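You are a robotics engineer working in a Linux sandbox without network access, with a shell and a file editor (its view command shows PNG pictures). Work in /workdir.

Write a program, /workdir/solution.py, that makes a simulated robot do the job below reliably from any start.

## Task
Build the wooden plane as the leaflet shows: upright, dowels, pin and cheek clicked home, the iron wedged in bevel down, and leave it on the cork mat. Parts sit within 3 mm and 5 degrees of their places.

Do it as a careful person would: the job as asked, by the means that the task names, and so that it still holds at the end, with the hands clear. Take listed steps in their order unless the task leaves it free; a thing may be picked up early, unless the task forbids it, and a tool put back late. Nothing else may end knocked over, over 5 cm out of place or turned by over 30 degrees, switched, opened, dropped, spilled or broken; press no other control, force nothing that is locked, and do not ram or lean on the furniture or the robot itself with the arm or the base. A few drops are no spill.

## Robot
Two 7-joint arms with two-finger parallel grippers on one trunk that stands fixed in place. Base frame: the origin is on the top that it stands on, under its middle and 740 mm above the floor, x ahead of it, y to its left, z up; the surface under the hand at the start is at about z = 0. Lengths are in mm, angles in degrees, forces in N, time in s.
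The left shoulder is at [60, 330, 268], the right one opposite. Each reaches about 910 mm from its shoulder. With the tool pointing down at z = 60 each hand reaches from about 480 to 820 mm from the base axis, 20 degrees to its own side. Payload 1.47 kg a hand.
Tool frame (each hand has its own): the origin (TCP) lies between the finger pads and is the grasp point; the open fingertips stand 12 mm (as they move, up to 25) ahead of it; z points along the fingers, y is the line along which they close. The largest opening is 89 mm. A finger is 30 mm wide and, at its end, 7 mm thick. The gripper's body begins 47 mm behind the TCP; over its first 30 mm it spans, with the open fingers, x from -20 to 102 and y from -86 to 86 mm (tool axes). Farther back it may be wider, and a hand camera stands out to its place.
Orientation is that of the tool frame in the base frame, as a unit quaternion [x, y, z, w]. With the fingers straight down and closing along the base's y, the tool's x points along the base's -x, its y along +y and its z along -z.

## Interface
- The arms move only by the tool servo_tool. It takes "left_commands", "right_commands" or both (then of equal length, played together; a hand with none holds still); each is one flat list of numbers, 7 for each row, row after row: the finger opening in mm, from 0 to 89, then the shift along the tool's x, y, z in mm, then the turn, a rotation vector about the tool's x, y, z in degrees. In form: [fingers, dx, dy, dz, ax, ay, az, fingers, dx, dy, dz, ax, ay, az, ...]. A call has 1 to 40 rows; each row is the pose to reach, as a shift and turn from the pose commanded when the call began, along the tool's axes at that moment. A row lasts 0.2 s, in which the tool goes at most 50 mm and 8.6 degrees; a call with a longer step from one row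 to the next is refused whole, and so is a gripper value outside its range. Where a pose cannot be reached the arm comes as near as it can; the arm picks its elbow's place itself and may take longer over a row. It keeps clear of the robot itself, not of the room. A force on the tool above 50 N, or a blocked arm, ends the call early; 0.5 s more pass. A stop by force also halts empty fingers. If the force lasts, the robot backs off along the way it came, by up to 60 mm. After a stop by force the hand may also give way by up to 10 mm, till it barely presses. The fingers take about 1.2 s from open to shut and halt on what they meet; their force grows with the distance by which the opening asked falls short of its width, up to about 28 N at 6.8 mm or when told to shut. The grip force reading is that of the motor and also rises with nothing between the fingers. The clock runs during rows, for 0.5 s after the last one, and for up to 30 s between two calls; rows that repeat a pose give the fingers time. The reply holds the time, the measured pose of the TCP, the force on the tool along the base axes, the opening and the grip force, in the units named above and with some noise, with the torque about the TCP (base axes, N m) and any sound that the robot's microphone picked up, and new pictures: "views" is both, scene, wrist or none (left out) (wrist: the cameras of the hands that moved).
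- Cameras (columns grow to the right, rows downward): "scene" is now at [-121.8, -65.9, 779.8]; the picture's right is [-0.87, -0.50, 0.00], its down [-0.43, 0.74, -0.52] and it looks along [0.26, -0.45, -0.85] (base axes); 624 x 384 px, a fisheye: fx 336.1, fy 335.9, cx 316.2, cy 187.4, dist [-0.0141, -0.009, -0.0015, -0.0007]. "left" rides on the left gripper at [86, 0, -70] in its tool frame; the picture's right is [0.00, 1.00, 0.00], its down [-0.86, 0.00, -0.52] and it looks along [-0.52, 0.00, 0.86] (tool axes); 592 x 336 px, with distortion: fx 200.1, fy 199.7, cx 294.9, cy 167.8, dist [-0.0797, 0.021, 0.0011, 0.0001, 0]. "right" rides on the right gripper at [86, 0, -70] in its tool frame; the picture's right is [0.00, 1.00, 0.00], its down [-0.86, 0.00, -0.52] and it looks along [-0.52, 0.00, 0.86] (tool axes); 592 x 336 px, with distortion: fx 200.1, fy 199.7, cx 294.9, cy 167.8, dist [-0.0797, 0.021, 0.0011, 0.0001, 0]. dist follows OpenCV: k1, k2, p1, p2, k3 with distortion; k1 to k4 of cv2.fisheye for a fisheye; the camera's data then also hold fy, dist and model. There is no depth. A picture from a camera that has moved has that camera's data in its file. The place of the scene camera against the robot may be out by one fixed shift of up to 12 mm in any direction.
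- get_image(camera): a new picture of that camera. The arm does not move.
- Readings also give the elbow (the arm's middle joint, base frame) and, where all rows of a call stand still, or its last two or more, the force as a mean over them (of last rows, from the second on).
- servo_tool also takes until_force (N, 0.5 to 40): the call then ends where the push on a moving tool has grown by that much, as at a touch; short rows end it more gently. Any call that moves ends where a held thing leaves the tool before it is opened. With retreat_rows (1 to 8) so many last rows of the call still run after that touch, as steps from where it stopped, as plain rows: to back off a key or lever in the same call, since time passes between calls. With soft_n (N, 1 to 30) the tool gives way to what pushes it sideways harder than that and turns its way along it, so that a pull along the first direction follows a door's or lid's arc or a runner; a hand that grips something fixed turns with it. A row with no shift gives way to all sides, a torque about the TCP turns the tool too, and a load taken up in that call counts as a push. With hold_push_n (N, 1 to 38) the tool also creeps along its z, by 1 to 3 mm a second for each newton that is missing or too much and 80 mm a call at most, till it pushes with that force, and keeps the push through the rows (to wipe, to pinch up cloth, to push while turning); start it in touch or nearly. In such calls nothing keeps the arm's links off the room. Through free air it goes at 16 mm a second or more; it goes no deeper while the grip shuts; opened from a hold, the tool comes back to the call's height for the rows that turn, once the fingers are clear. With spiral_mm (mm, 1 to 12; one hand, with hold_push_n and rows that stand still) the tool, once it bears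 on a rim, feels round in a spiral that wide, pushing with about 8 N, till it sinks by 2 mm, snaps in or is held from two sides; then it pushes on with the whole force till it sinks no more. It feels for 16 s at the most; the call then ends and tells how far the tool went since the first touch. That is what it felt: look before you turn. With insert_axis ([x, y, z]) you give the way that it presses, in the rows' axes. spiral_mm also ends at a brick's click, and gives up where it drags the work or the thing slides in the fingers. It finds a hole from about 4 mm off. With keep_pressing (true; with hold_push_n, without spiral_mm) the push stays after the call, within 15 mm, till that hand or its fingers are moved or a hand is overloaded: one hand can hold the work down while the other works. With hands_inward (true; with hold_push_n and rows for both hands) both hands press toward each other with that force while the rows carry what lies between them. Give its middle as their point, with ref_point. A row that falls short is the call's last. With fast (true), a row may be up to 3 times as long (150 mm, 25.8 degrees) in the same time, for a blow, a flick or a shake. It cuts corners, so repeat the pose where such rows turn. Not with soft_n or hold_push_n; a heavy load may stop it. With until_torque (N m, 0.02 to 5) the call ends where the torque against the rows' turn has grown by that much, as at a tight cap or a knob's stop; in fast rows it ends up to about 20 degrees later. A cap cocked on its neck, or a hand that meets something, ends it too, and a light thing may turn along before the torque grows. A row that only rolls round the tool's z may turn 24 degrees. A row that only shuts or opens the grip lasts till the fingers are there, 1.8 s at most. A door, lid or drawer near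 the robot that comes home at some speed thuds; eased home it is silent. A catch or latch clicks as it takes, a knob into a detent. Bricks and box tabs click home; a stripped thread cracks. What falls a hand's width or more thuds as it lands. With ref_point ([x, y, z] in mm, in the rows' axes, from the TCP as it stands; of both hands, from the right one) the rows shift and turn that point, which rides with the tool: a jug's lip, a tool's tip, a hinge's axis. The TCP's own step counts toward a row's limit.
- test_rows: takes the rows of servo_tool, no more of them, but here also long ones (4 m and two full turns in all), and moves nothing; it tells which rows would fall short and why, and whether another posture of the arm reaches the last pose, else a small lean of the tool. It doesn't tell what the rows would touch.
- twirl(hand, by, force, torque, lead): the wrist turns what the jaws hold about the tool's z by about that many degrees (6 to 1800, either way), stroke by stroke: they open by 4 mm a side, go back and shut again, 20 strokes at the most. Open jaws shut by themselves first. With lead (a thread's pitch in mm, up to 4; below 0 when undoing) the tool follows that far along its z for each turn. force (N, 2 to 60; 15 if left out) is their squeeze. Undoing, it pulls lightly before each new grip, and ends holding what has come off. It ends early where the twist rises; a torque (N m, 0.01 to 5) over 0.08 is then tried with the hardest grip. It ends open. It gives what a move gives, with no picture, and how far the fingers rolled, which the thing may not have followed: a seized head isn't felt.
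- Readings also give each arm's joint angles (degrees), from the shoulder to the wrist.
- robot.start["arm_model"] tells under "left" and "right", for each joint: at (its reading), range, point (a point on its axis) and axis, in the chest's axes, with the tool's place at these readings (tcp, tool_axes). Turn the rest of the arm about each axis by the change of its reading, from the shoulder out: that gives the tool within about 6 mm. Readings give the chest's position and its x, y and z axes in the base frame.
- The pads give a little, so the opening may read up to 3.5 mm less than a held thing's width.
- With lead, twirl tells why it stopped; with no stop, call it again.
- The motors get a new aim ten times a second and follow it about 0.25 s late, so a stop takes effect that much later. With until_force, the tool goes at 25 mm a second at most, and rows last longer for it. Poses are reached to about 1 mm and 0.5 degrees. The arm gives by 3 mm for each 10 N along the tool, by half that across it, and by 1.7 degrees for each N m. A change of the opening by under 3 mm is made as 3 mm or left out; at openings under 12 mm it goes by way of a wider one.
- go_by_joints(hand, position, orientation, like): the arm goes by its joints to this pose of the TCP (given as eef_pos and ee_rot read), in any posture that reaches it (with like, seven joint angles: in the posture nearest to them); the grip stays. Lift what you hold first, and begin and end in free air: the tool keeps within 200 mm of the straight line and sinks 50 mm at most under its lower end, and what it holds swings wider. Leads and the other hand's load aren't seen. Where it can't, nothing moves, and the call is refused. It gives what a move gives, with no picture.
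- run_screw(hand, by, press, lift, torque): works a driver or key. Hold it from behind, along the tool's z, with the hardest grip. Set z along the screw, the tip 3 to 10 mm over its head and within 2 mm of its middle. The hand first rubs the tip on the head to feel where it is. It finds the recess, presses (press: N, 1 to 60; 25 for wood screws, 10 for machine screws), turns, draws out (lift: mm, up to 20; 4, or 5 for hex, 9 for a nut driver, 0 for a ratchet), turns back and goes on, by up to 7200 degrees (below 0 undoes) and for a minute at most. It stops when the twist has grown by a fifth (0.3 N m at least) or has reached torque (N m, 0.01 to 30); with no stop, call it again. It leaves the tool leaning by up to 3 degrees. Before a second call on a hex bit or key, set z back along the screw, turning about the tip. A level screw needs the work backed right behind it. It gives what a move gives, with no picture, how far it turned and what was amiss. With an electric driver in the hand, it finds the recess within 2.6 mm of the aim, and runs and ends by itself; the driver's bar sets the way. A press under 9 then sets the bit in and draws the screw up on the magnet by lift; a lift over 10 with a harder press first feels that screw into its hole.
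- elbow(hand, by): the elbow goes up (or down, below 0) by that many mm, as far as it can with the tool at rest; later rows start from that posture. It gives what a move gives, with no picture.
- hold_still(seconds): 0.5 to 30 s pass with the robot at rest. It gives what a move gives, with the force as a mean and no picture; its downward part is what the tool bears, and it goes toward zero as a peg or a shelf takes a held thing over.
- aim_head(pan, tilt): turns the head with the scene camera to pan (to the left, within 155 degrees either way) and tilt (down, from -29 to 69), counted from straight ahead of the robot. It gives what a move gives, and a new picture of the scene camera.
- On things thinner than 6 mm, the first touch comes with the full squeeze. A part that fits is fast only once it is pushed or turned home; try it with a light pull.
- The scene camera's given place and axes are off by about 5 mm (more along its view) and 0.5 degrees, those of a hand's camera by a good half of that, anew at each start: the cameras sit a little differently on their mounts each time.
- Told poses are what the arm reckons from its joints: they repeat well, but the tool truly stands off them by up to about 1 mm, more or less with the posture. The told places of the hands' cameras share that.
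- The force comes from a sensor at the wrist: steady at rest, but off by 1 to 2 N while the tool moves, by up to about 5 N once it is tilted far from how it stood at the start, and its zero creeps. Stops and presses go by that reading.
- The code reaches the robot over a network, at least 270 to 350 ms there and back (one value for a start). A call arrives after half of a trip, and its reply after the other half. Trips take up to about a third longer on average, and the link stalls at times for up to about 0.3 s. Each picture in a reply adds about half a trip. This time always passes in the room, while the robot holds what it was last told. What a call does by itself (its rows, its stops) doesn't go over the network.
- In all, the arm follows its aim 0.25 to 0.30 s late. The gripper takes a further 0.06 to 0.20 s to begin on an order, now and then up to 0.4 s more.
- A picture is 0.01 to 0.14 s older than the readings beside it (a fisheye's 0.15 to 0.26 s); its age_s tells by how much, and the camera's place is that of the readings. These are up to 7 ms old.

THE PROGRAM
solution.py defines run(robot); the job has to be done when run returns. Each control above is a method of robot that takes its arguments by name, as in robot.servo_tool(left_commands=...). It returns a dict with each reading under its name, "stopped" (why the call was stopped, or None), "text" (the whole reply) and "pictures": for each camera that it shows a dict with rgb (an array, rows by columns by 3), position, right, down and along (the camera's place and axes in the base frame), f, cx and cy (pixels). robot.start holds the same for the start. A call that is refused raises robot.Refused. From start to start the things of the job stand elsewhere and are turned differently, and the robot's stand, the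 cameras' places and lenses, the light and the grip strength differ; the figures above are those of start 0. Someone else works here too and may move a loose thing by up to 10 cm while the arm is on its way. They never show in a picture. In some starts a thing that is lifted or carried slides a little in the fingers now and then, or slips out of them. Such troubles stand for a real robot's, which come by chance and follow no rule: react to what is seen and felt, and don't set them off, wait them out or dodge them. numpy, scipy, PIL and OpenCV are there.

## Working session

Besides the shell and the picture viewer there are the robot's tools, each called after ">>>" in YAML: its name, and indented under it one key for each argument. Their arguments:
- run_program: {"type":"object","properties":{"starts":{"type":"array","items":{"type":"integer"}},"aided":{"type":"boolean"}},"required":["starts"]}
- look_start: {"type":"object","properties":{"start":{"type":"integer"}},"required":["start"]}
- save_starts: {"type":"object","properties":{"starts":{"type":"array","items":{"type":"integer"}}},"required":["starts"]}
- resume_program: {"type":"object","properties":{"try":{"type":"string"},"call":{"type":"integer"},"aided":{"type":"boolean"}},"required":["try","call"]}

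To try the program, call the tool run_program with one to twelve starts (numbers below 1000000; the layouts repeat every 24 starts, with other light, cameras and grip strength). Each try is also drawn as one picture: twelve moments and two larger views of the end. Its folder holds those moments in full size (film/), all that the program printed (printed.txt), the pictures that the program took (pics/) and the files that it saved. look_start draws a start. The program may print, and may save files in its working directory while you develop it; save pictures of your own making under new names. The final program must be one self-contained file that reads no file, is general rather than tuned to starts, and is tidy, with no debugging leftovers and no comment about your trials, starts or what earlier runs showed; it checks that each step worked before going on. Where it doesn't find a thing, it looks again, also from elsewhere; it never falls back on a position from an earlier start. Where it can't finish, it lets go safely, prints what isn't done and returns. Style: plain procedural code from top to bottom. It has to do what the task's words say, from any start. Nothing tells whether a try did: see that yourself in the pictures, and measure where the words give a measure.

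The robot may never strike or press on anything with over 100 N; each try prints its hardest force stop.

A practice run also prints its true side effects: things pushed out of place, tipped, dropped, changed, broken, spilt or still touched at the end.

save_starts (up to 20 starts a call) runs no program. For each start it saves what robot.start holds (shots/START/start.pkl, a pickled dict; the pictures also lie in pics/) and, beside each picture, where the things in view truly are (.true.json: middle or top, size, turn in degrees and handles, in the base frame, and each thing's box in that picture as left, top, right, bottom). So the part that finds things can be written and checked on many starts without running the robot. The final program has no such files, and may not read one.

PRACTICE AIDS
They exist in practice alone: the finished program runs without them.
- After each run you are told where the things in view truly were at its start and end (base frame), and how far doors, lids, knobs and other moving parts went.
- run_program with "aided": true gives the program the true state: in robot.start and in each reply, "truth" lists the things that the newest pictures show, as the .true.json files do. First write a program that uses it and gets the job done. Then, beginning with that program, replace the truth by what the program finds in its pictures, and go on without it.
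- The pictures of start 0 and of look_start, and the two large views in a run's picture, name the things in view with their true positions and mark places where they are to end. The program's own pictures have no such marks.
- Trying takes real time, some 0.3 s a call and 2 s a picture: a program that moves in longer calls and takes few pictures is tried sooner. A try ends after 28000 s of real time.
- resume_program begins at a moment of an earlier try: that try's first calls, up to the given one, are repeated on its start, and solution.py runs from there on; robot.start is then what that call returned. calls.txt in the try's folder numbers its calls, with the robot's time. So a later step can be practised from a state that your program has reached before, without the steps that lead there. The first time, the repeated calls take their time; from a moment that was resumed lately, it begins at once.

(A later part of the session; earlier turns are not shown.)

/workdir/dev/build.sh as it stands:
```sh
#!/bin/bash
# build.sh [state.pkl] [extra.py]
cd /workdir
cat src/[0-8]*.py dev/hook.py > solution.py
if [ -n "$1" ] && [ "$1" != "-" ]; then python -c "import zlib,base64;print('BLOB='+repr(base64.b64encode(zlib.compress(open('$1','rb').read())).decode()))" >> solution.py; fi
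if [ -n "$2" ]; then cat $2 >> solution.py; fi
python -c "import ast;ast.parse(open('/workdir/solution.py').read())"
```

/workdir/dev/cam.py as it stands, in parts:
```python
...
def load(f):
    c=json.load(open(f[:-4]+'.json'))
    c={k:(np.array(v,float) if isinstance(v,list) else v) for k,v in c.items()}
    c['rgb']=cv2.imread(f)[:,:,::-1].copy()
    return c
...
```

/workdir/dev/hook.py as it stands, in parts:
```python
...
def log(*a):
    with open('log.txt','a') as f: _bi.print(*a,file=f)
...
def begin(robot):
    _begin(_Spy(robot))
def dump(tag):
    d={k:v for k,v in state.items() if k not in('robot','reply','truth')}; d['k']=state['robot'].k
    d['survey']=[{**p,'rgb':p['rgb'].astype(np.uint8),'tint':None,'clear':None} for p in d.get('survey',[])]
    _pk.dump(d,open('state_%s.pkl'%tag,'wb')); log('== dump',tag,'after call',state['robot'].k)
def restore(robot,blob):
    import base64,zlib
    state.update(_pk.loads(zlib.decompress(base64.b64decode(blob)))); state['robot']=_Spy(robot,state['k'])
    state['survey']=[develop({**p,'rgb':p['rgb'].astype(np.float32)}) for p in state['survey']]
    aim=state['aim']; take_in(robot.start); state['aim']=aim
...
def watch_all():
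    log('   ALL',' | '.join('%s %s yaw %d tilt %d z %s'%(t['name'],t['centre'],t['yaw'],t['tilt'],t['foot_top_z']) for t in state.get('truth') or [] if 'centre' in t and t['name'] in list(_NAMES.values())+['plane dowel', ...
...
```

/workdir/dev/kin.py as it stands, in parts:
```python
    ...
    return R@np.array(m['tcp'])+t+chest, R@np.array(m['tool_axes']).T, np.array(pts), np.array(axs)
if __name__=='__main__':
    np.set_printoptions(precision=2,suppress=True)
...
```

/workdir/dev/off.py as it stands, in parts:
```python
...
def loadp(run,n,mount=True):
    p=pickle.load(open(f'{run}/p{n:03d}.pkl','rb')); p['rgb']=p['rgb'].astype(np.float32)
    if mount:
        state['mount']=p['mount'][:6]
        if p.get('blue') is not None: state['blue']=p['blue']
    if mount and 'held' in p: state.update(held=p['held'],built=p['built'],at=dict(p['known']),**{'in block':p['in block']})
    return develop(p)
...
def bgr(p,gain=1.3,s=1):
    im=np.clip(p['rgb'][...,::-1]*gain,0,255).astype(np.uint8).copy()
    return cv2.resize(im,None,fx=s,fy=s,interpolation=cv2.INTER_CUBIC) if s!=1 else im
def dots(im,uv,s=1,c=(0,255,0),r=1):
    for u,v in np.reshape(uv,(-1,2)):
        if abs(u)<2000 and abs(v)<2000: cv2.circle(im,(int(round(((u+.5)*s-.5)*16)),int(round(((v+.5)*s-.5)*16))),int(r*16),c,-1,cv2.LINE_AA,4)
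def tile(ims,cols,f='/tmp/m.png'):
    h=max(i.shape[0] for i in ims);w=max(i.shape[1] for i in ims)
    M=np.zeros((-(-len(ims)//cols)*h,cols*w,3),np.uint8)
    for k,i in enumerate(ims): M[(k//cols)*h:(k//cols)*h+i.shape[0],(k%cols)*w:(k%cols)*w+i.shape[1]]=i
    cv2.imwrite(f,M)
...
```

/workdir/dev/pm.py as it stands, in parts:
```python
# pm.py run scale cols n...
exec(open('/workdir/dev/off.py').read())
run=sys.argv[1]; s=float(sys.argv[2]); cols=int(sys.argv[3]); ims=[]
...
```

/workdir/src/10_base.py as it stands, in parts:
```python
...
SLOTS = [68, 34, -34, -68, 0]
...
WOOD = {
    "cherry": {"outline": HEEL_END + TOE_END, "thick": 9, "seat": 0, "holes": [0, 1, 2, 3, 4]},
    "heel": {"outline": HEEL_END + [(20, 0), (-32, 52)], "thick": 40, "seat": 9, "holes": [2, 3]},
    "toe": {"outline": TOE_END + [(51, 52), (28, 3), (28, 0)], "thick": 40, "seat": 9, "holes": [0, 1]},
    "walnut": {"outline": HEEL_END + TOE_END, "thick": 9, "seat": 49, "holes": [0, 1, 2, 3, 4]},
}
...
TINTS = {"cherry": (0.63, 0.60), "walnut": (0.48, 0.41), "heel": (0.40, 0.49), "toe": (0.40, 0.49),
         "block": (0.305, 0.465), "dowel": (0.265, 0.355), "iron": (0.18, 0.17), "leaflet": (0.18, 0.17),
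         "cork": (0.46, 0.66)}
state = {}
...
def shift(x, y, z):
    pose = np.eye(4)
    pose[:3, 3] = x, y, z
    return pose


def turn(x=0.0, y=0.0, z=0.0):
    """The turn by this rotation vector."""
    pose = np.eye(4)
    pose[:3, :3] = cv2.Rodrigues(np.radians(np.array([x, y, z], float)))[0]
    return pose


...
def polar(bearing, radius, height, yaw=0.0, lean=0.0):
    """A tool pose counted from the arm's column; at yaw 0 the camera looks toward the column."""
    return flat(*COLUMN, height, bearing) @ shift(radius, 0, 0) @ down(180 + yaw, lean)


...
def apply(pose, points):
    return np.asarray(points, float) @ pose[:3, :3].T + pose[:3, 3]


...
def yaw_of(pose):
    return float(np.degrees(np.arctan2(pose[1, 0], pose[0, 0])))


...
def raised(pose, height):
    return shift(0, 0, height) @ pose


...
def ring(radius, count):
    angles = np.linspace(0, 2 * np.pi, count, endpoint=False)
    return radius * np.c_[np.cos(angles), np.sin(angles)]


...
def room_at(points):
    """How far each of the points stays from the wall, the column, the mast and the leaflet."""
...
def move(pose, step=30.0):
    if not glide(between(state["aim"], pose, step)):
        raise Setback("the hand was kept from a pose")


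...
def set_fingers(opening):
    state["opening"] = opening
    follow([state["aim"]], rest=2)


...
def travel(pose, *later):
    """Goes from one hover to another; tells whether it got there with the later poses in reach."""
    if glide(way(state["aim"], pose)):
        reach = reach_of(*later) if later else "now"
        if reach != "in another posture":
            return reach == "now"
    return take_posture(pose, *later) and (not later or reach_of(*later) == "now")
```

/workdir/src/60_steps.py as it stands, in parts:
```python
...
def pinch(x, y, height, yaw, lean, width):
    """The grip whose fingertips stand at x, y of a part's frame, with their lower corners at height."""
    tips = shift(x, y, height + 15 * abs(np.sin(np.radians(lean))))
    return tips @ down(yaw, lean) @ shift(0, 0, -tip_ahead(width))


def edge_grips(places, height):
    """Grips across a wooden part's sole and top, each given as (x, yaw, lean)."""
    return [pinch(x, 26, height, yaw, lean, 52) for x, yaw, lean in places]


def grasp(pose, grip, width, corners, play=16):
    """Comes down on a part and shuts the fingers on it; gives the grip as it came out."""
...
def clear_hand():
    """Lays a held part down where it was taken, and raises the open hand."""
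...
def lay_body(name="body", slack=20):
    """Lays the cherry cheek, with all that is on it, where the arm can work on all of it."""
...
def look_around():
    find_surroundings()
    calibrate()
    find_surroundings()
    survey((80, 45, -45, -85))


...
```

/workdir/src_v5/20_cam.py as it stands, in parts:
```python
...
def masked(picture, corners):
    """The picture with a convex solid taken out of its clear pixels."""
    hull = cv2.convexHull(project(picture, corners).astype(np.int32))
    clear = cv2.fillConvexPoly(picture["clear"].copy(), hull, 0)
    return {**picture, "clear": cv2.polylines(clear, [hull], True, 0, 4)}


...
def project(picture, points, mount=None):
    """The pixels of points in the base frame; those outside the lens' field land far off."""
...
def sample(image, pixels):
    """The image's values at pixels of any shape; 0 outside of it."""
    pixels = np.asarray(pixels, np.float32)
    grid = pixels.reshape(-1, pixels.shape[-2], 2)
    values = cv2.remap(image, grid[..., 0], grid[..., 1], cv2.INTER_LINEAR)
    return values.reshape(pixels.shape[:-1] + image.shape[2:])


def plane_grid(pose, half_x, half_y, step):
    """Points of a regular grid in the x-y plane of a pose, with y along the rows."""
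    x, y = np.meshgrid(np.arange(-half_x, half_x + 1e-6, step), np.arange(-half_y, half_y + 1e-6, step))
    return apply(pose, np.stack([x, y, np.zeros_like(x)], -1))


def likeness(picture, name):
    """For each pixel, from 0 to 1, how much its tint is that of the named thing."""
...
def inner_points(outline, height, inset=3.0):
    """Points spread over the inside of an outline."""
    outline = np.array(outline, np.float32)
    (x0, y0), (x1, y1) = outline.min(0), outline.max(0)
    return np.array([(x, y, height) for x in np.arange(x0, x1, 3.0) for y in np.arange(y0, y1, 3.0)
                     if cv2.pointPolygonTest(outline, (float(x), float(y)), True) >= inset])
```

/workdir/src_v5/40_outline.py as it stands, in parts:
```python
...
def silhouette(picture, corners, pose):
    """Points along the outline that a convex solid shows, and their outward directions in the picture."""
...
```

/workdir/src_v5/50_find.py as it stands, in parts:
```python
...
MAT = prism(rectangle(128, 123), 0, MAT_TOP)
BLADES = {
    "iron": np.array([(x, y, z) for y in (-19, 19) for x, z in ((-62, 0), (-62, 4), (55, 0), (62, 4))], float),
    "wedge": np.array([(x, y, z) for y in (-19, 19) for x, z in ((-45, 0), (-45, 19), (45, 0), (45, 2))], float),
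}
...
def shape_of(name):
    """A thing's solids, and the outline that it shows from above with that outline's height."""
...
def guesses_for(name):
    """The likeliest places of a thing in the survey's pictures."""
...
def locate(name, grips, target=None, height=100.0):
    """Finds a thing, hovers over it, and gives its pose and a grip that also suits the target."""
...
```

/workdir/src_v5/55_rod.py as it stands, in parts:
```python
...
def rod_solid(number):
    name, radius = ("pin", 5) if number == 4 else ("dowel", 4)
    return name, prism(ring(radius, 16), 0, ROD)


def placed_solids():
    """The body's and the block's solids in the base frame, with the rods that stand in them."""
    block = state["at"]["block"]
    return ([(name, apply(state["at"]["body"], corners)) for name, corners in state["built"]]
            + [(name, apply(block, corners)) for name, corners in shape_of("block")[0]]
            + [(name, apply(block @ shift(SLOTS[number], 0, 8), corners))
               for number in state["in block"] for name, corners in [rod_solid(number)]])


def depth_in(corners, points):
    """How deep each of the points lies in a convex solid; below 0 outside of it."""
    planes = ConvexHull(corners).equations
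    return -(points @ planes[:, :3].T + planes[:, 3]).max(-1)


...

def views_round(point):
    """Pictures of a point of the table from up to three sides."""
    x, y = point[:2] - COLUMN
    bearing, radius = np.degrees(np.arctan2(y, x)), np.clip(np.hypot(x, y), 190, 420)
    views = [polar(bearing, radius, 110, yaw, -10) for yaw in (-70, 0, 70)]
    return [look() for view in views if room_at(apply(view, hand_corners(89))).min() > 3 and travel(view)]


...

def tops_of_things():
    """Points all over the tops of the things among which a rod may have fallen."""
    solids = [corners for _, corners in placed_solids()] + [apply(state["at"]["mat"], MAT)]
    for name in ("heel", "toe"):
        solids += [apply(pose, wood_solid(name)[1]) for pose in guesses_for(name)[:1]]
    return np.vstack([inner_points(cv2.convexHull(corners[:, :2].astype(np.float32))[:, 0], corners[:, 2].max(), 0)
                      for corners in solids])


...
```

View /tmp/m.png

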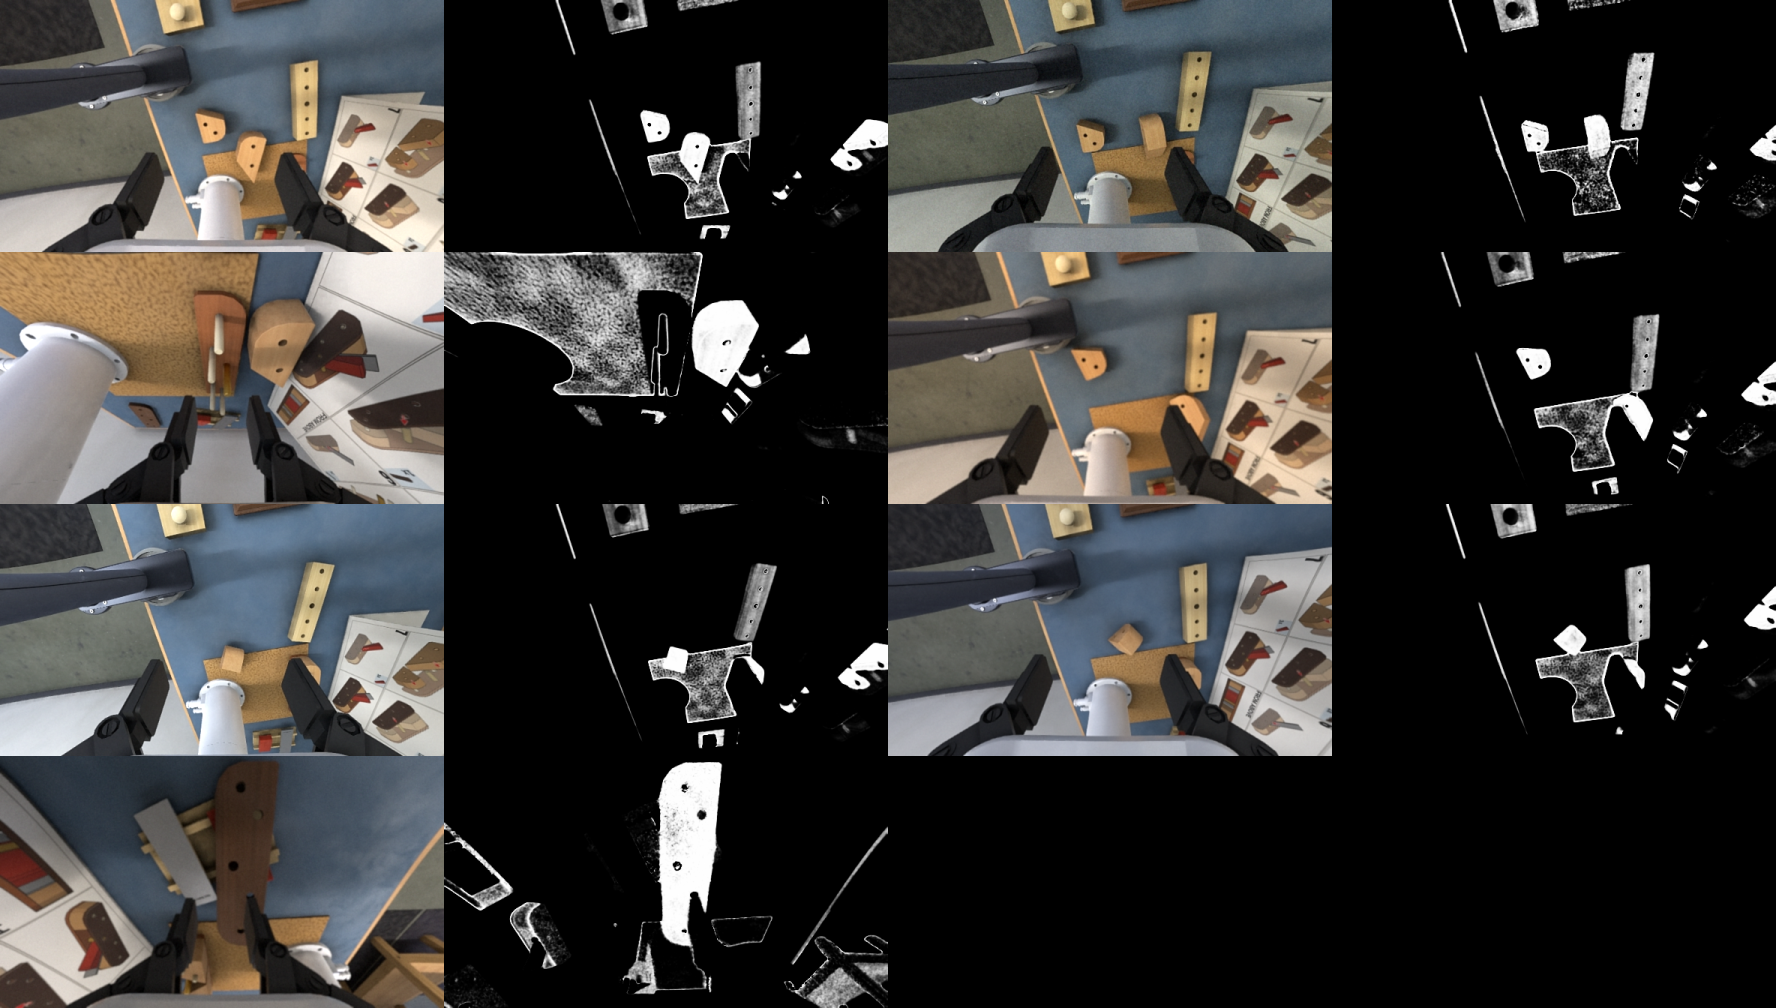

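```bash
cd /workdir/runs; grep -A70 -m1 "DROPPED" 047_start3/log.txt | cut -c1-260 | grep -v "^[0-9]* \(release\|set_fin\)" | tail -56
```

```text
   DROPPED [ 263.5 -407.5  136.4]
==== SETBACK the part slipped out of the fingers
   look 15 run<<module>
   ALL cherry plane cheek [260.0, -331.0, 9.0] yaw -90 tilt 0 z [4.0, 13.0] | plane dowel [305.0, -429.0, 6.0] yaw -58 tilt 87 z [0.0, 11.0]
== dump set02_0 after call 54
   costs [0.]
59 travel<hover_over<search  t130 [263.1, -407.7, 137.2] F [-0.2, 0.1, -0.1] w 88.8 q 28 -75 -61 162 -43 81 -78  
   look 16 search<locate
   spot body [ 233.95 -331.73    4.  ] -90.25 share 0.89
   hole misses [ 0.12  0.09  0.06  0.14 -0.07  0.11 -0.23  0.23 -0.1   0.37]
   found body [ 233.88 -331.59    4.  ] -90.25 ERR [-0.12 -0.7 ] -0.3
62 travel<views_round<find_rod  t138 [263.3, -407.2, 109.6] F [-0.2, -0.1, 0.0] w 88.8 q 0 -50 -14 176 -26 54 96  
   look 17 views_round<find_rod
64 travel<views_round<find_rod  t144 [263.2, -407.1, 110.0] F [-0.4, 0.0, 0.0] w 88.8 q 5 -68 -39 180 -44 59 28  
   look 18 views_round<find_rod
66 travel<views_round<find_rod  t150 [263.3, -407.0, 110.0] F [-0.2, 0.3, 0.0] w 88.8 q 19 -77 -60 172 -53 73 -37  
   look 19 views_round<find_rod
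      rod [ 381.09 -452.6     4.21] [-0.32 -0.95  0.02] 0.93
   costs [0.]
==== SETBACK there is no room for the fingers at the fallen rod
   look 20 run<<module>
   ALL cherry plane cheek [260.0, -331.0, 9.0] yaw -90 tilt 0 z [4.0, 13.0] | plane dowel [380.0, -451.0, 4.0] yaw 163 tilt 90 z [-1.0, 9.0]
== dump set02_1 after call 68
   costs [0.]
73 travel<hover_over<search  t160 [263.6, -407.9, 136.9] F [0.0, 0.4, 0.0] w 88.8 q 33 -84 -63 161 -48 87 -72  
   look 21 search<locate
   spot body [ 233.89 -331.58    4.  ] -90.18 share 0.90
   hole misses [ 0.    0.11  0.02  0.08  0.02  0.06 -0.16  0.22 -0.22  0.27]
   found body [ 233.89 -331.46    4.  ] -90.18 ERR [-0.11 -0.54] -0.2
76 travel<views_round<find_rod  t168 [263.3, -406.8, 110.4] F [-0.4, 0.1, -0.1] w 88.8 q 8 -52 -25 175 -35 58 102  
   look 22 views_round<find_rod
78 travel<views_round<find_rod  t174 [263.2, -406.3, 110.6] F [0.3, -0.1, -0.2] w 88.8 q 12 -74 -46 179 -52 66 34  
   look 23 views_round<find_rod
80 travel<views_round<find_rod  t180 [263.8, -406.3, 110.3] F [-0.1, 0.3, 0.0] w 88.8 q 25 -87 -65 171 -59 82 -31  
   look 24 views_round<find_rod
      rod [ 381.27 -452.53    4.52] [-0.33 -0.94  0.03] 0.93
   costs [0.]
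==== SETBACK there is no room for the fingers at the fallen rod
   look 25 run<<module>
   ALL cherry plane cheek [260.0, -331.0, 9.0] yaw -90 tilt 0 z [4.0, 13.0] | plane dowel [380.0, -451.0, 4.0] yaw 163 tilt 90 z [-1.0, 9.0]
== dump set02_2 after call 82
==== FAILED Traceback (most recent call last):
  File "solution.py", line 1448, in run
    else: raise Setback('gave up')
          ^^^^^^^^^^^^^^^^^^^^^^^^
<run_path>.Setback: gave up

   look 26 run<<module>
```

```bash
cd /workdir; python - <<'E'
p='src/55_rod.py'; s=open(p).read()
s=s.replace('''def views_round(point):
    """Pictures of a point of the table from up to three sides."""''','''def views_round(point, height=110):
    """Pictures of a point of the table from up to three sides."""''')
s=s.replace("views = [polar(bearing, radius, 110, yaw, -10)","views = [polar(bearing, radius, height, yaw, -10)")
open(p,'w').write(s)
E
cat > /tmp/x.py <<'E'
def run(robot):
    restore(robot,BLOB); clear_hand(); state["opening"]=89
    move(raised(state["aim"],200-state["aim"][2,3]))
    log("LETGO",state["let go"][:3,3])
    views_round(state["let go"][:3,3],190); watch_all()
    views_round(state["let go"][:3,3],150); watch_all()
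E
for s in 0 1 2 4 5 6 7 9 10 11; do echo $s $(grep -A8 "INJECTED" runs/047_start$s/log.txt | grep "dump set"); done; dev/build.sh runs/047_start0/state_set07_0.pkl /tmp/x.py
```

```text
0 == dump set07_0 after call 183
1 == dump set07_0 after call 183
2 == dump set07_0 after call 185
4 == dump set08_1 after call 237 == dump set09_0 after call 295
5 == dump set08_0 after call 216
6 == dump set08_0 after call 221 == dump set09_0 after call 290
7 == dump set07_0 after call 200
9 == dump set07_1 after call 267 == dump set08_0 after call 340
10 == dump set08_0 after call 274
11 == dump set07_0 after call 185
```

```bash
cd /workdir; cat > src/57_loose.py <<'E'


# ---------------------------------------------------------------- a larger part that has left the fingers

def patch_maps(picture, name):
    """Where large patches have the thing's tint, and how far each pixel lies from their rims (4 where unseen)."""
    disc, clear = cv2.getStructuringElement(cv2.MORPH_ELLIPSE, (5, 5)), (picture["clear"] > 0.9).astype(np.uint8)
    patch = (cv2.medianBlur(likeness(picture, name), 5) > 0.75).astype(np.uint8)
    patch = cv2.morphologyEx(cv2.morphologyEx(patch, cv2.MORPH_OPEN, disc), cv2.MORPH_CLOSE, disc, iterations=2)
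    rim = (cv2.dilate(patch, np.ones((3, 3), np.uint8)) - patch) * clear
    distance = np.minimum(cv2.distanceTransform(1 - rim, cv2.DIST_L2, 3), 10)
    return np.where(clear, patch, 0.6).astype(np.float32), np.where(clear, distance, 4).astype(np.float32)


def outline_misfit(pictures, maps, corners):
    """For each set of a convex solid's corners, how many pixels its outline lies off the patches on average."""
    misfit = np.maximum(-corners[..., 2].min(1) - 1, 0)
    for picture, (patch, distance) in zip(pictures, maps):
        pixels = project(picture, corners)
        hull = np.take_along_axis(pixels, (pixels @ ring(1, 24).T).argmax(1)[..., None], 1)
        sides = np.roll(hull, -1, 1) - hull
        lengths = np.linalg.norm(sides, axis=-1)
        off = np.mean([sample(distance - 4, hull + sides * along) + 4 for along in (0.1, 0.37, 0.63, 0.9)], 0)
        bare = 0.4 - sample(patch - 0.6, 0.7 * hull + 0.3 * pixels.mean(1, keepdims=True))
        misfit += ((off * lengths).sum(1) / (lengths.sum(1) + 1e-6) + 6 * bare.mean(1)) / len(pictures)
    return misfit


def tumbled_pose(pictures, name, near):
    """The pose of a part that may lie any way round, from pictures of several sides round a point, or None."""
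    if len(pictures) < 2:
        return None
    corners, chance = shape_of(name)[0][0][1], np.random.default_rng(0)
    for other, solid in placed_solids(name):
        if TINTS.get(other) == TINTS.get(name) and other in WOOD:
            pictures = [masked(picture, solid) for picture in pictures]
    maps, middle = [patch_maps(picture, name) for picture in pictures], corners.mean(0)
    space = np.vstack([plane_grid(shift(near[0], near[1], z), 200, 200, 4) for z in np.arange(2, 100, 5)])
    votes = np.array([sample(patch, project(picture, space)) for picture, (patch, _) in zip(pictures, maps)])
    points = space[(votes.min(0) > 0.5) & (votes.max(0) > 0.9) & (room_at(space) > 5)]
    if len(points) == 0:
        return None

    def judged(places, turns):
        misfit = outline_misfit(pictures, maps, places[:, None] + (corners - middle) @ turns.inv().as_matrix())
        return misfit + 10 * (turns.as_matrix()[:, 2, 2] < 0) * (name in ("walnut", "iron"))

    places, turns = chance.choice(points, 20000), Rotation.random(20000, chance)
    best = np.argsort(judged(places, turns))[:200]
    for size in np.geomspace(1, 0.03, 40):
        parents, steps = np.repeat(best, 10), size * np.tile(np.linspace(0, 1, 10), len(best))[:, None]
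        places = places[parents] + 12 * steps * chance.normal(size=(len(parents), 3))
        turns = Rotation.from_rotvec(0.4 * steps * chance.normal(size=(len(parents), 3))) * turns[parents]
        misfits = judged(places, turns)
        best = misfits.reshape(-1, 10).argmin(1) + 10 * np.arange(len(best))
    best = misfits.argmin()
    pose = shift(*places[best]) @ turn(*turns[best].as_rotvec(degrees=True)) @ shift(*-middle)
    log("      tumbled", name, places[best], "yaw %d tilt %d misfit %.2f" % (yaw_of(pose), np.degrees(np.arccos(pose[2, 2])), misfits[best]))
    return pose if misfits[best] < 4 else None
E
python - <<'E'
p='/workdir/src/55_rod.py'; s=open(p).read()
old=s[s.index("def placed_solids():"):s.index("def depth_in(")]
new='''def placed_solids(apart_from=None):
    """The solids, in the base frame, of the body, the block with its rods, and the parts that wait their turn."""
    body, block = "upright" if "upright" in state["at"] else "body", state["at"]["block"]
    things = [(state["at"][body], shape_of(body)[0]), (block, shape_of("block")[0])]
    things += [(block @ shift(SLOTS[number], 0, 8), [rod_solid(number)]) for number in state["in block"]]
    things += [(pose, shape_of(name)[0]) for name, pose in state["waiting"].items() if name != apart_from]
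    return [(name, apply(pose, corners)) for pose, solids in things for name, corners in solids]


'''
s=s.replace(old,new)
old=s[s.index("def tops_of_things():"):s.index("    return np.vstack([inner_points(cv2.convexHull")]
new='''def tops_of_things(apart_from=None):
    """Points all over the tops of the things among which a part may have fallen."""
    solids = [corners for _, corners in placed_solids(apart_from)] + [apply(state["at"]["mat"], MAT)]
'''
s=s.replace(old,new)
open(p,'w').write(s)
E
cat > /tmp/x.py <<'E'
_rng=np.random.default_rng()
def run(robot):
    import traceback
    begin(robot); state['step']=0; look_around(); lay_body('cherry')
    state['waiting']={n:g for n in ('heel','toe','walnut','iron','wedge') for g in guesses_for(n)[:1]}
    state['at']['block']=guesses_for('block')[0]
    G={'heel':edge_grips([(-50,y,l) for y in (0,180) for l in (10,-10,25,-25)],20),'toe':edge_grips([(62,y,l) for y in (0,180) for l in (10,-10,25,-25)],20),
       'walnut':edge_grips([(-10,180,-15),(0,180,0),(15,180,15)],1.5),'iron':[pinch(-45,0,-3.5,180,-15,38),pinch(-53,0,-3,0,0,38)],'wedge':[pinch(-30,0,1,y,l,38) for y,l in ((180,-15),(0,0))]}
    for name in ('walnut','iron','wedge','toe','heel'):
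        try:
            log('==== PART',name)
            pose,grip=locate(name,G[name]); grip=grasp(pose,grip,38 if name in BLADES else 52,shape_of(name)[0][0][1])
            move(raised(pose@grip,110),15)
            b=_rng.uniform(10,60) if name in('heel','toe') else _rng.uniform(-60,-10)
            if name=='walnut': b=_rng.uniform(-75,-30)
            if name=='toe': b=_rng.uniform(40,90)
            tilt=_rng.uniform(-45,45) if name in ('heel','toe','wedge') else _rng.uniform(-12,12)
            travel(polar(b,_rng.uniform(215,260),170,_rng.uniform(-60,60))@turn(x=tilt))
            state['let go'],state['held']=state['tool'],None; set_fingers(89)
            move(raised(state['aim'],30))
            pics=views_round(state['let go'][:3,3],190); watch_all()
            pose=tumbled_pose(pics,name,state['let go'][:3,3])
            log('CASE',name,[p['n'] for p in pics],list(state['let go'][:3,3]))
            dump(name)
            if pose is not None: state['waiting'][name]=pose
        except Exception: log(traceback.format_exc()); state['held']=None
E
dev/build.sh - /tmp/x.py
```

```text
(no output)
```

>>> run_program:
  starts: [12,13,14,15,16,17,18,19]
  aided: true

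```text
start 12: the program ran to its end; ended at 401 s after 177 calls; force stops 0; side effects: none; picture: runs/048_start12/film.png
truly, at the start (base frame, mm): cork mat top [165.0, -330.0, 4.0], turned -90.0 degrees; cherry plane cheek middle [200.0, -341.0, 9.0], turned -84.0 degrees; heel block middle [159.0, -123.0, 20.0], turned -84.0 degrees; toe block middle [1.0, -148.0, 20.0], turned -110.0 degrees; thick plane iron middle [225.0, -541.0, 18.0], turned -73.0 degrees; plane wedge middle [159.0, -562.0, 21.0], turned -73.0 degrees; plane dowel middle [241.0, -38.0, 36.0], turned -93.0 degrees; plane dowel middle [239.0, -72.0, 36.0], turned -93.0 degrees; plane dowel middle [236.0, -140.0, 36.0], turned -93.0 degrees; plane dowel middle [234.0, -174.0, 36.0], turned -93.0 degrees; brass cross pin middle [237.0, -106.0, 36.0], turned -93.0 degrees; walnut plane cheek middle [21.0, -584.0, 5.0], turned -76.0 degrees; wooden plane leaflet middle [461.0, -220.0, 133.0], turned -77.0 degrees; ribbed rest middle [192.0, -551.0, 8.0], turned -73.0 degrees; dowel block middle [237.0, -106.0, 12.0], turned -93.0 degrees; raised panel middle [225.0, 108.0, 9.0], turned -90.0 degrees
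truly, at the end (base frame, mm): cork mat top [165.0, -330.0, 4.0], turned -90.0 degrees; cherry plane cheek middle [259.0, -333.0, 9.0], turned -90.0 degrees; heel block middle [312.0, -288.0, 28.0], turned -134.0 degrees; toe block middle [171.0, -248.0, 24.0], turned -101.0 degrees; thick plane iron middle [225.0, -541.0, 18.0], turned -73.0 degrees; plane wedge middle [159.0, -562.0, 21.0], turned -73.0 degrees; plane dowel middle [241.0, -36.0, 36.0], turned -96.0 degrees; plane dowel middle [238.0, -70.0, 36.0], turned -95.0 degrees; plane dowel middle [231.0, -138.0, 36.0], turned -95.0 degrees; plane dowel middle [227.0, -172.0, 36.0], turned -111.0 degrees; brass cross pin middle [234.0, -104.0, 36.0], turned -94.0 degrees; walnut plane cheek middle [220.0, -531.0, 25.0], turned -51.0 degrees; dowel block middle [235.0, -104.0, 12.0], turned -95.0 degrees; wooden plane leaflet middle [461.0, -220.0, 133.0], turned -77.0 degrees; raised panel middle [225.0, 108.0, 9.0], turned -90.0 degrees; turned door knob middle [65.0, 86.0, 32.0], turned -90.0 degrees

start 13: the program ran to its end; ended at 288 s after 124 calls; force stops 0; side effects: wp iron was dropped, not set down; wp cover was dropped, not set down; wp toe was dropped, not set down; picture: runs/048_start13/film.png
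truly, at the start (base frame, mm): cork mat top [165.0, -330.0, 4.0], turned -90.0 degrees; cherry plane cheek middle [201.0, -338.0, 9.0], turned -90.0 degrees; heel block middle [191.0, -128.0, 20.0], turned -91.0 degrees; toe block middle [88.0, -105.0, 20.0], turned -75.0 degrees; thick plane iron middle [277.0, -573.0, 18.0], turned -111.0 degrees; plane wedge middle [212.0, -548.0, 21.0], turned -111.0 degrees; plane dowel middle [266.0, -57.0, 36.0], turned -84.0 degrees; plane dowel middle [273.0, -125.0, 36.0], turned -84.0 degrees; plane dowel middle [276.0, -158.0, 36.0], turned -84.0 degrees; brass cross pin middle [270.0, -91.0, 36.0], turned -84.0 degrees; walnut plane cheek middle [4.0, -565.0, 5.0], turned -102.0 degrees; wooden plane leaflet middle [475.0, -253.0, 133.0], turned -90.0 degrees; dowel block middle [270.0, -91.0, 12.0], turned -84.0 degrees; ribbed rest middle [245.0, -561.0, 8.0], turned -111.0 degrees; raised panel middle [225.0, 108.0, 9.0], turned -90.0 degrees
truly, at the end (base frame, mm): cork mat top [165.0, -330.0, 4.0], turned -90.0 degrees; cherry plane cheek middle [259.0, -330.0, 9.0], turned -91.0 degrees; heel block middle [175.0, -156.0, 23.0], turned -84.0 degrees; toe block middle [66.0, -169.0, 20.0], turned -3.0 degrees; thick plane iron middle [290.0, -443.0, 6.0], turned 12.0 degrees; plane wedge middle [213.0, -548.0, 21.0], turned -111.0 degrees; plane dowel middle [268.0, -20.0, 36.0], turned -77.0 degrees; plane dowel middle [275.0, -54.0, 36.0], turned -80.0 degrees; plane dowel middle [288.0, -120.0, 36.0], turned -84.0 degrees; plane dowel middle [293.0, -154.0, 36.0], turned -90.0 degrees; brass cross pin middle [280.0, -87.0, 36.0], turned -86.0 degrees; walnut plane cheek middle [130.0, -555.0, 14.0],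 turned -135.0 degrees; dowel block middle [281.0, -87.0, 12.0], turned -79.0 degrees; turned door knob middle [65.0, 86.0, 32.0], turned -90.0 degrees; raised panel middle [225.0, 108.0, 9.0], turned -90.0 degrees; wooden plane leaflet middle [475.0, -253.0, 133.0], turned -90.0 degrees

start 14: the program ran to its end; ended at 335 s after 131 calls; force stops 0; side effects: wp toe on the floor; picture: runs/048_start14/film.png
truly, at the start (base frame, mm): cork mat top [165.0, -330.0, 4.0], turned -90.0 degrees; cherry plane cheek middle [187.0, -329.0, 9.0], turned -98.0 degrees; heel block middle [166.0, -74.0, 20.0], turned -69.0 degrees; toe block middle [31.0, -143.0, 20.0], turned -113.0 degrees; thick plane iron middle [219.0, -569.0, 18.0], turned -86.0 degrees; plane wedge middle [149.0, -574.0, 21.0], turned -86.0 degrees; plane dowel middle [253.0, -39.0, 36.0], turned -73.0 degrees; plane dowel middle [263.0, -71.0, 36.0], turned -73.0 degrees; plane dowel middle [283.0, -136.0, 36.0], turned -73.0 degrees; plane dowel middle [293.0, -169.0, 36.0], turned -73.0 degrees; brass cross pin middle [273.0, -104.0, 36.0], turned -73.0 degrees; walnut plane cheek middle [38.0, -569.0, 5.0], turned -100.0 degrees; wooden plane leaflet middle [448.0, -228.0, 133.0], turned -88.0 degrees; dowel block middle [273.0, -104.0, 12.0], turned -73.0 degrees; ribbed rest middle [184.0, -571.0, 8.0], turned -86.0 degrees; raised panel middle [225.0, 108.0, 9.0], turned -90.0 degrees
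truly, at the end (base frame, mm): cork mat top [165.0, -330.0, 4.0], turned -90.0 degrees; cherry plane cheek middle [260.0, -331.0, 9.0], turned -90.0 degrees; heel block middle [172.0, -206.0, 30.0], turned 70.0 degrees; thick plane iron middle [179.0, -501.0, 17.0], turned 102.0 degrees; plane wedge middle [235.0, -394.0, 18.0], turned -153.0 degrees; plane dowel middle [255.0, -37.0, 36.0], turned -65.0 degrees; plane dowel middle [269.0, -68.0, 36.0], turned -69.0 degrees; plane dowel middle [298.0, -129.0, 36.0], turned -81.0 degrees; plane dowel middle [310.0, -161.0, 36.0], turned -70.0 degrees; brass cross pin middle [284.0, -98.0, 36.0], turned -82.0 degrees; walnut plane cheek middle [228.0, -461.0, 9.0], turned -8.0 degrees; dowel block middle [283.0, -99.0, 12.0], turned -66.0 degrees; wooden plane leaflet middle [448.0, -228.0, 133.0], turned -88.0 degrees; raised panel middle [225.0, 108.0, 9.0], turned -90.0 degrees; turned door knob middle [65.0, 86.0, 32.0], turned -90.0 degrees; peg block middle [65.0, 145.0, 13.0], turned -90.0 degrees

start 15: the program ran to its end; ended at 289 s after 123 calls; force stops 0; side effects: wp heel is still touched; picture: runs/048_start15/film.png
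truly, at the start (base frame, mm): cork mat top [165.0, -330.0, 4.0], turned -90.0 degrees; cherry plane cheek middle [216.0, -337.0, 9.0], turned -91.0 degrees; heel block middle [156.0, -82.0, 20.0], turned -100.0 degrees; toe block middle [48.0, -126.0, 20.0], turned -64.0 degrees; thick plane iron middle [233.0, -602.0, 18.0], turned -119.0 degrees; plane wedge middle [171.0, -568.0, 21.0], turned -119.0 degrees; plane dowel middle [255.0, -1.0, 36.0], turned -90.0 degrees; plane dowel middle [255.0, -35.0, 36.0], turned -90.0 degrees; plane dowel middle [255.0, -103.0, 36.0], turned -90.0 degrees; plane dowel middle [255.0, -137.0, 36.0], turned -90.0 degrees; brass cross pin middle [255.0, -69.0, 36.0], turned -90.0 degrees; walnut plane cheek middle [-9.0, -564.0, 5.0], turned -86.0 degrees; ribbed rest middle [202.0, -585.0, 8.0], turned -119.0 degrees; wooden plane leaflet middle [468.0, -262.0, 133.0], turned -87.0 degrees; dowel block middle [255.0, -69.0, 12.0], turned -90.0 degrees; raised panel middle [225.0, 108.0, 9.0], turned -90.0 degrees
truly, at the end (base frame, mm): cork mat top [165.0, -330.0, 4.0], turned -90.0 degrees; cherry plane cheek middle [261.0, -331.0, 9.0], turned -90.0 degrees; heel block middle [94.0, -89.0, 20.0], turned -113.0 degrees; toe block middle [75.0, -179.0, 22.0], turned -135.0 degrees; thick plane iron middle [310.0, -387.0, 11.0], turned -47.0 degrees; plane wedge middle [297.0, -410.0, 19.0], turned 108.0 degrees; plane dowel middle [255.0, -1.0, 36.0], turned -90.0 degrees; plane dowel middle [255.0, -35.0, 36.0], turned -90.0 degrees; plane dowel middle [255.0, -103.0, 36.0], turned -90.0 degrees; plane dowel middle [255.0, -137.0, 36.0], turned -90.0 degrees; brass cross pin middle [255.0, -69.0, 36.0], turned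 -90.0 degrees; walnut plane cheek middle [223.0, -489.0, 7.0], turned -25.0 degrees; dowel block middle [255.0, -69.0, 12.0], turned -90.0 degrees; turned door knob middle [65.0, 86.0, 32.0], turned -90.0 degrees; raised panel middle [225.0, 108.0, 9.0], turned -90.0 degrees; peg block middle [65.0, 145.0, 13.0], turned -90.0 degrees

start 16: the program ran to its end; ended at 341 s after 134 calls; force stops 0; side effects: none; picture: runs/048_start16/film.png
truly, at the start (base frame, mm): cork mat top [165.0, -330.0, 4.0], turned -90.0 degrees; cherry plane cheek middle [213.0, -336.0, 9.0], turned -95.0 degrees; heel block middle [172.0, -92.0, 20.0], turned -78.0 degrees; toe block middle [39.0, -109.0, 20.0], turned -115.0 degrees; walnut plane cheek middle [8.0, -561.0, 5.0], turned -79.0 degrees; wooden plane leaflet middle [444.0, -347.0, 133.0], turned -85.0 degrees; dowel block middle [265.0, -83.0, 12.0], turned -87.0 degrees; raised panel middle [225.0, 108.0, 9.0], turned -90.0 degrees; raised panel middle [225.0, 200.0, 9.0], turned -90.0 degrees
truly, at the end (base frame, mm): cork mat top [165.0, -330.0, 4.0], turned -90.0 degrees; cherry plane cheek middle [264.0, -331.0, 9.0], turned -92.0 degrees; heel block middle [221.0, -194.0, 23.0], turned -50.0 degrees; toe block middle [190.0, -248.0, 24.0], turned -47.0 degrees; thick plane iron middle [165.0, -506.0, 5.0], turned 164.0 degrees; plane wedge middle [202.0, -490.0, 16.0], turned 169.0 degrees; plane dowel middle [261.0, -13.0, 36.0], turned -83.0 degrees; plane dowel middle [265.0, -47.0, 36.0], turned -84.0 degrees; plane dowel middle [272.0, -114.0, 36.0], turned -88.0 degrees; plane dowel middle [278.0, -147.0, 36.0], turned -99.0 degrees; brass cross pin middle [269.0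, -81.0, 36.0], turned -86.0 degrees; walnut plane cheek middle [255.0, -459.0, 8.0], turned -3.0 degrees; dowel block middle [269.0, -81.0, 12.0], turned -84.0 degrees; wooden plane leaflet middle [444.0, -347.0, 133.0], turned -85.0 degrees; raised panel middle [225.0, 108.0, 9.0], turned -90.0 degrees; turned door knob middle [65.0, 86.0, 32.0], turned -90.0 degrees

start 17: the program ran to its end; ended at 314 s after 134 calls; force stops 0; side effects: none; picture: runs/048_start17/film.png
truly, at the start (base frame, mm): cork mat top [165.0, -330.0, 4.0], turned -90.0 degrees; cherry plane cheek middle [176.0, -333.0, 9.0], turned -91.0 degrees; heel block middle [151.0, -97.0, 20.0], turned -85.0 degrees; toe block middle [50.0, -145.0, 20.0], turned -71.0 degrees; thick plane iron middle [254.0, -583.0, 18.0], turned -86.0 degrees; plane wedge middle [184.0, -587.0, 21.0], turned -86.0 degrees; plane dowel middle [290.0, -5.0, 36.0], turned -94.0 degrees; plane dowel middle [288.0, -39.0, 36.0], turned -94.0 degrees; plane dowel middle [283.0, -106.0, 36.0], turned -94.0 degrees; plane dowel middle [281.0, -140.0, 36.0], turned -94.0 degrees; brass cross pin middle [286.0, -73.0, 36.0], turned -94.0 degrees; walnut plane cheek middle [95.0, -604.0, 5.0], turned -90.0 degrees; ribbed rest middle [219.0, -585.0, 8.0], turned -86.0 degrees; dowel block middle [286.0, -73.0, 12.0], turned -94.0 degrees; raised panel middle [225.0, 108.0, 9.0], turned -90.0 degrees; wooden plane leaflet middle [465.0, -400.0, 133.0], turned -105.0 degrees
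truly, at the end (base frame, mm): cork mat top [165.0, -330.0, 4.0], turned -90.0 degrees; cherry plane cheek middle [261.0, -332.0, 9.0], turned -90.0 degrees; heel block middle [218.0, -2.0, 26.0], turned 76.0 degrees; toe block middle [203.0, -165.0, 20.0], turned -112.0 degrees; thick plane iron middle [245.0, -495.0, 14.0], turned -25.0 degrees; plane dowel middle [293.0, -3.0, 36.0], turned -90.0 degrees; plane dowel middle [292.0, -37.0, 36.0], turned -91.0 degrees; plane dowel middle [294.0, -107.0, 36.0], turned -106.0 degrees; plane dowel middle [291.0, -140.0, 36.0], turned -106.0 degrees; brass cross pin middle [292.0, -71.0, 36.0], turned -103.0 degrees; walnut plane cheek middle [192.0, -503.0, 10.0], turned 20.0 degrees; dowel block middle [292.0, -71.0, 12.0], turned -90.0 degrees; raised panel middle [225.0, 108.0, 9.0], turned -90.0 degrees; turned door knob middle [65.0, 86.0, 32.0], turned -90.0 degrees; peg block middle [65.0, 145.0, 13.0], turned -90.0 degrees; wooden plane leaflet middle [465.0, -400.0, 133.0], turned -105.0 degrees

start 18: the program ran to its end; ended at 318 s after 136 calls; force stops 0; side effects: wp toe is still touched; wp iron was dropped, not set down; wp toe was dropped, not set down; wp cover was dropped, not set down; picture: runs/048_start18/film.png
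truly, at the start (base frame, mm): cork mat top [165.0, -330.0, 4.0], turned -90.0 degrees; cherry plane cheek middle [217.0, -320.0, 9.0], turned -86.0 degrees; heel block middle [145.0, -77.0, 20.0], turned -97.0 degrees; toe block middle [4.0, -153.0, 20.0], turned -106.0 degrees; thick plane iron middle [266.0, -576.0, 18.0], turned -67.0 degrees; plane wedge middle [202.0, -604.0, 21.0], turned -67.0 degrees; plane dowel middle [238.0, -40.0, 36.0], turned -83.0 degrees; plane dowel middle [242.0, -74.0, 36.0], turned -83.0 degrees; plane dowel middle [250.0, -141.0, 36.0], turned -83.0 degrees; plane dowel middle [255.0, -175.0, 36.0], turned -83.0 degrees; brass cross pin middle [246.0, -107.0, 36.0], turned -83.0 degrees; walnut plane cheek middle [64.0, -616.0, 5.0], turned -72.0 degrees; wooden plane leaflet middle [476.0, -197.0, 133.0], turned -87.0 degrees; dowel block middle [246.0, -107.0, 12.0], turned -83.0 degrees; raised panel middle [225.0, 108.0, 9.0], turned -90.0 degrees; ribbed rest middle [234.0, -590.0, 8.0], turned -67.0 degrees
truly, at the end (base frame, mm): cork mat top [165.0, -330.0, 4.0], turned -90.0 degrees; cherry plane cheek middle [260.0, -332.0, 9.0], turned -90.0 degrees; heel block middle [191.0, -236.0, 30.0], turned -78.0 degrees; toe block middle [129.0, -249.0, 37.0], turned 8.0 degrees; thick plane iron middle [234.0, -408.0, 20.0], turned 156.0 degrees; plane wedge middle [183.0, -555.0, 21.0], turned -84.0 degrees; plane dowel middle [238.0, -40.0, 36.0], turned -80.0 degrees; plane dowel middle [242.0, -73.0, 36.0], turned -81.0 degrees; plane dowel middle [263.0, -119.0, 28.0], turned -29.0 degrees; plane dowel middle [257.0, -176.0, 36.0], turned -68.0 degrees; brass cross pin middle [247.0, -107.0, 36.0], turned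 -82.0 degrees; walnut plane cheek middle [210.0, -486.0, 12.0], turned 41.0 degrees; dowel block middle [246.0, -107.0, 12.0], turned -83.0 degrees; wooden plane leaflet middle [476.0, -197.0, 133.0], turned -87.0 degrees; raised panel middle [225.0, 108.0, 9.0], turned -90.0 degrees; turned door knob middle [65.0, 86.0, 32.0], turned -90.0 degrees

start 19: the program ran to its end; ended at 318 s after 128 calls; force stops 0; side effects: none; picture: runs/048_start19/film.png
truly, at the start (base frame, mm): cork mat top [165.0, -330.0, 4.0], turned -90.0 degrees; cherry plane cheek middle [204.0, -331.0, 9.0], turned -103.0 degrees; heel block middle [175.0, -110.0, 20.0], turned -68.0 degrees; toe block middle [57.0, -132.0, 20.0], turned -83.0 degrees; thick plane iron middle [267.0, -596.0, 18.0], turned -93.0 degrees; plane wedge middle [197.0, -593.0, 21.0], turned -93.0 degrees; plane dowel middle [269.0, -34.0, 36.0], turned -88.0 degrees; plane dowel middle [271.0, -68.0, 36.0], turned -88.0 degrees; plane dowel middle [273.0, -136.0, 36.0], turned -88.0 degrees; plane dowel middle [274.0, -170.0, 36.0], turned -88.0 degrees; brass cross pin middle [272.0, -102.0, 36.0], turned -88.0 degrees; walnut plane cheek middle [90.0, -577.0, 5.0], turned -83.0 degrees; dowel block middle [272.0, -102.0, 12.0], turned -88.0 degrees; wooden plane leaflet middle [456.0, -329.0, 133.0], turned -101.0 degrees; ribbed rest middle [232.0, -595.0, 8.0], turned -93.0 degrees; raised panel middle [225.0, 108.0, 9.0], turned -90.0 degrees
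truly, at the end (base frame, mm): cork mat top [165.0, -330.0, 4.0], turned -90.0 degrees; cherry plane cheek middle [261.0, -331.0, 9.0], turned -91.0 degrees; heel block middle [355.0, -133.0, 26.0], turned 76.0 degrees; toe block middle [29.0, -171.0, 20.0], turned 167.0 degrees; thick plane iron middle [236.0, -460.0, 15.0], turned -174.0 degrees; plane wedge middle [274.0, -519.0, 11.0], turned 167.0 degrees; plane dowel middle [273.0, -136.0, 36.0], turned -88.0 degrees; plane dowel middle [274.0, -170.0, 36.0], turned -88.0 degrees; brass cross pin middle [272.0, -102.0, 36.0], turned -88.0 degrees; walnut plane cheek middle [225.0, -469.0, 8.0], turned -14.0 degrees; wooden plane leaflet middle [457.0, -329.0, 133.0], turned -101.0 degrees; dowel block middle [272.0, -102.0, 12.0], turned -88.0 degrees; ribbed rest middle [232.0, -595.0, 8.0], turned -93.0 degrees; raised panel middle [225.0, 108.0, 9.0], turned -90.0 degrees; panelled door leaflet middle [479.0, 420.0, 133.0], turned -90.0 degrees; raised panel middle [225.0, 200.0, 9.0], turned -90.0 degrees
```

```bash
cd /workdir; cat > /tmp/t.py <<'E'
exec(open('/workdir/dev/off.py').read())
import re,time,os
N={'heel':'heel block','toe':'toe block','walnut':'walnut plane cheek','iron':'thick plane iron','wedge':'plane wedge'}
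def log(*a): global last; last=a
cases=[]
for d in sorted(glob.glob('runs/048_*')):
    for m in re.finditer(r'CASE (\w+) \[(.*?)\] \[(.*?)\]',open(d+'/log.txt').read()):
        cases.append((d,m[1],[int(v) for v in m[2].split(',')],np.array([float(v) for v in re.sub(r'np.float64|[()]','',m[3]).split(',')])))
def one(c):
    d,name,ns,near=c
    st=pickle.load(open(f'{d}/state_{name}.pkl','rb')); pics=[loadp(d,n) for n in ns]; state['waiting']=st['waiting']
    t0=time.time(); pose=tumbled_pose(pics,name,near); dt=time.time()-t0
    T=[t for p in pics for t in p['truth'] if t['name']==N[name]]
    corners=shape_of(name)[0][0][1]; txt='%s %-6s n%d %.1fs %s'%(d[-7:],name,len(ns),dt,last[-1])
    if T and pose is not None:
        t=T[-1]; mid=apply(pose,(corners.min(0)+corners.max(0))/2)
        txt+=' | true yaw %d tilt %d err %s'%(t['yaw'],t['tilt'],(mid-t['centre']).round(1))
    elif T: txt+=' | NONE true %s tilt %d'%(T[-1]['centre'],T[-1]['tilt'])
    ims=[]
    for p in pics:
        im=bgr(p)
        if pose is not None: dots(im,project(p,apply(pose,silhouette(p,corners,pose)[0])),r=0.7)
        u,v=project(p,np.array(T[-1]['centre'] if T else near,float)).astype(int); u=np.clip(u,100,492); v=np.clip(v,100,236)
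        ims.append(im[v-100:v+100,u-100:u+100].copy())
    im=np.hstack(ims); cv2.putText(im,d[-2:]+name,(2,12),0,0.45,(0,255,255),1)
    return txt,im
if __name__=='__main__':
    import multiprocessing as mp
    sel=[c for c in cases if len(sys.argv)<2 or any(a==c[1] or a==c[0][-2:]+c[1] for a in sys.argv[1:])]
    with mp.Pool(os.cpu_count()) as P: R=P.map(one,sel)
    for t,_ in R: print(t)
    tile([i for _,i in R[:18]],3)
E
nproc; OMP_NUM_THREADS=1 python /tmp/t.py
```

```text
2Traceback (most recent call last):
  File "/tmp/t.py", line 32, in <module>
    tile([i for _,i in R[:18]],3)
    ~~~~^^^^^^^^^^^^^^^^^^^^^^^^^
  File "<string>", line 25, in tile
ValueError: max() iterable argument is empty
```

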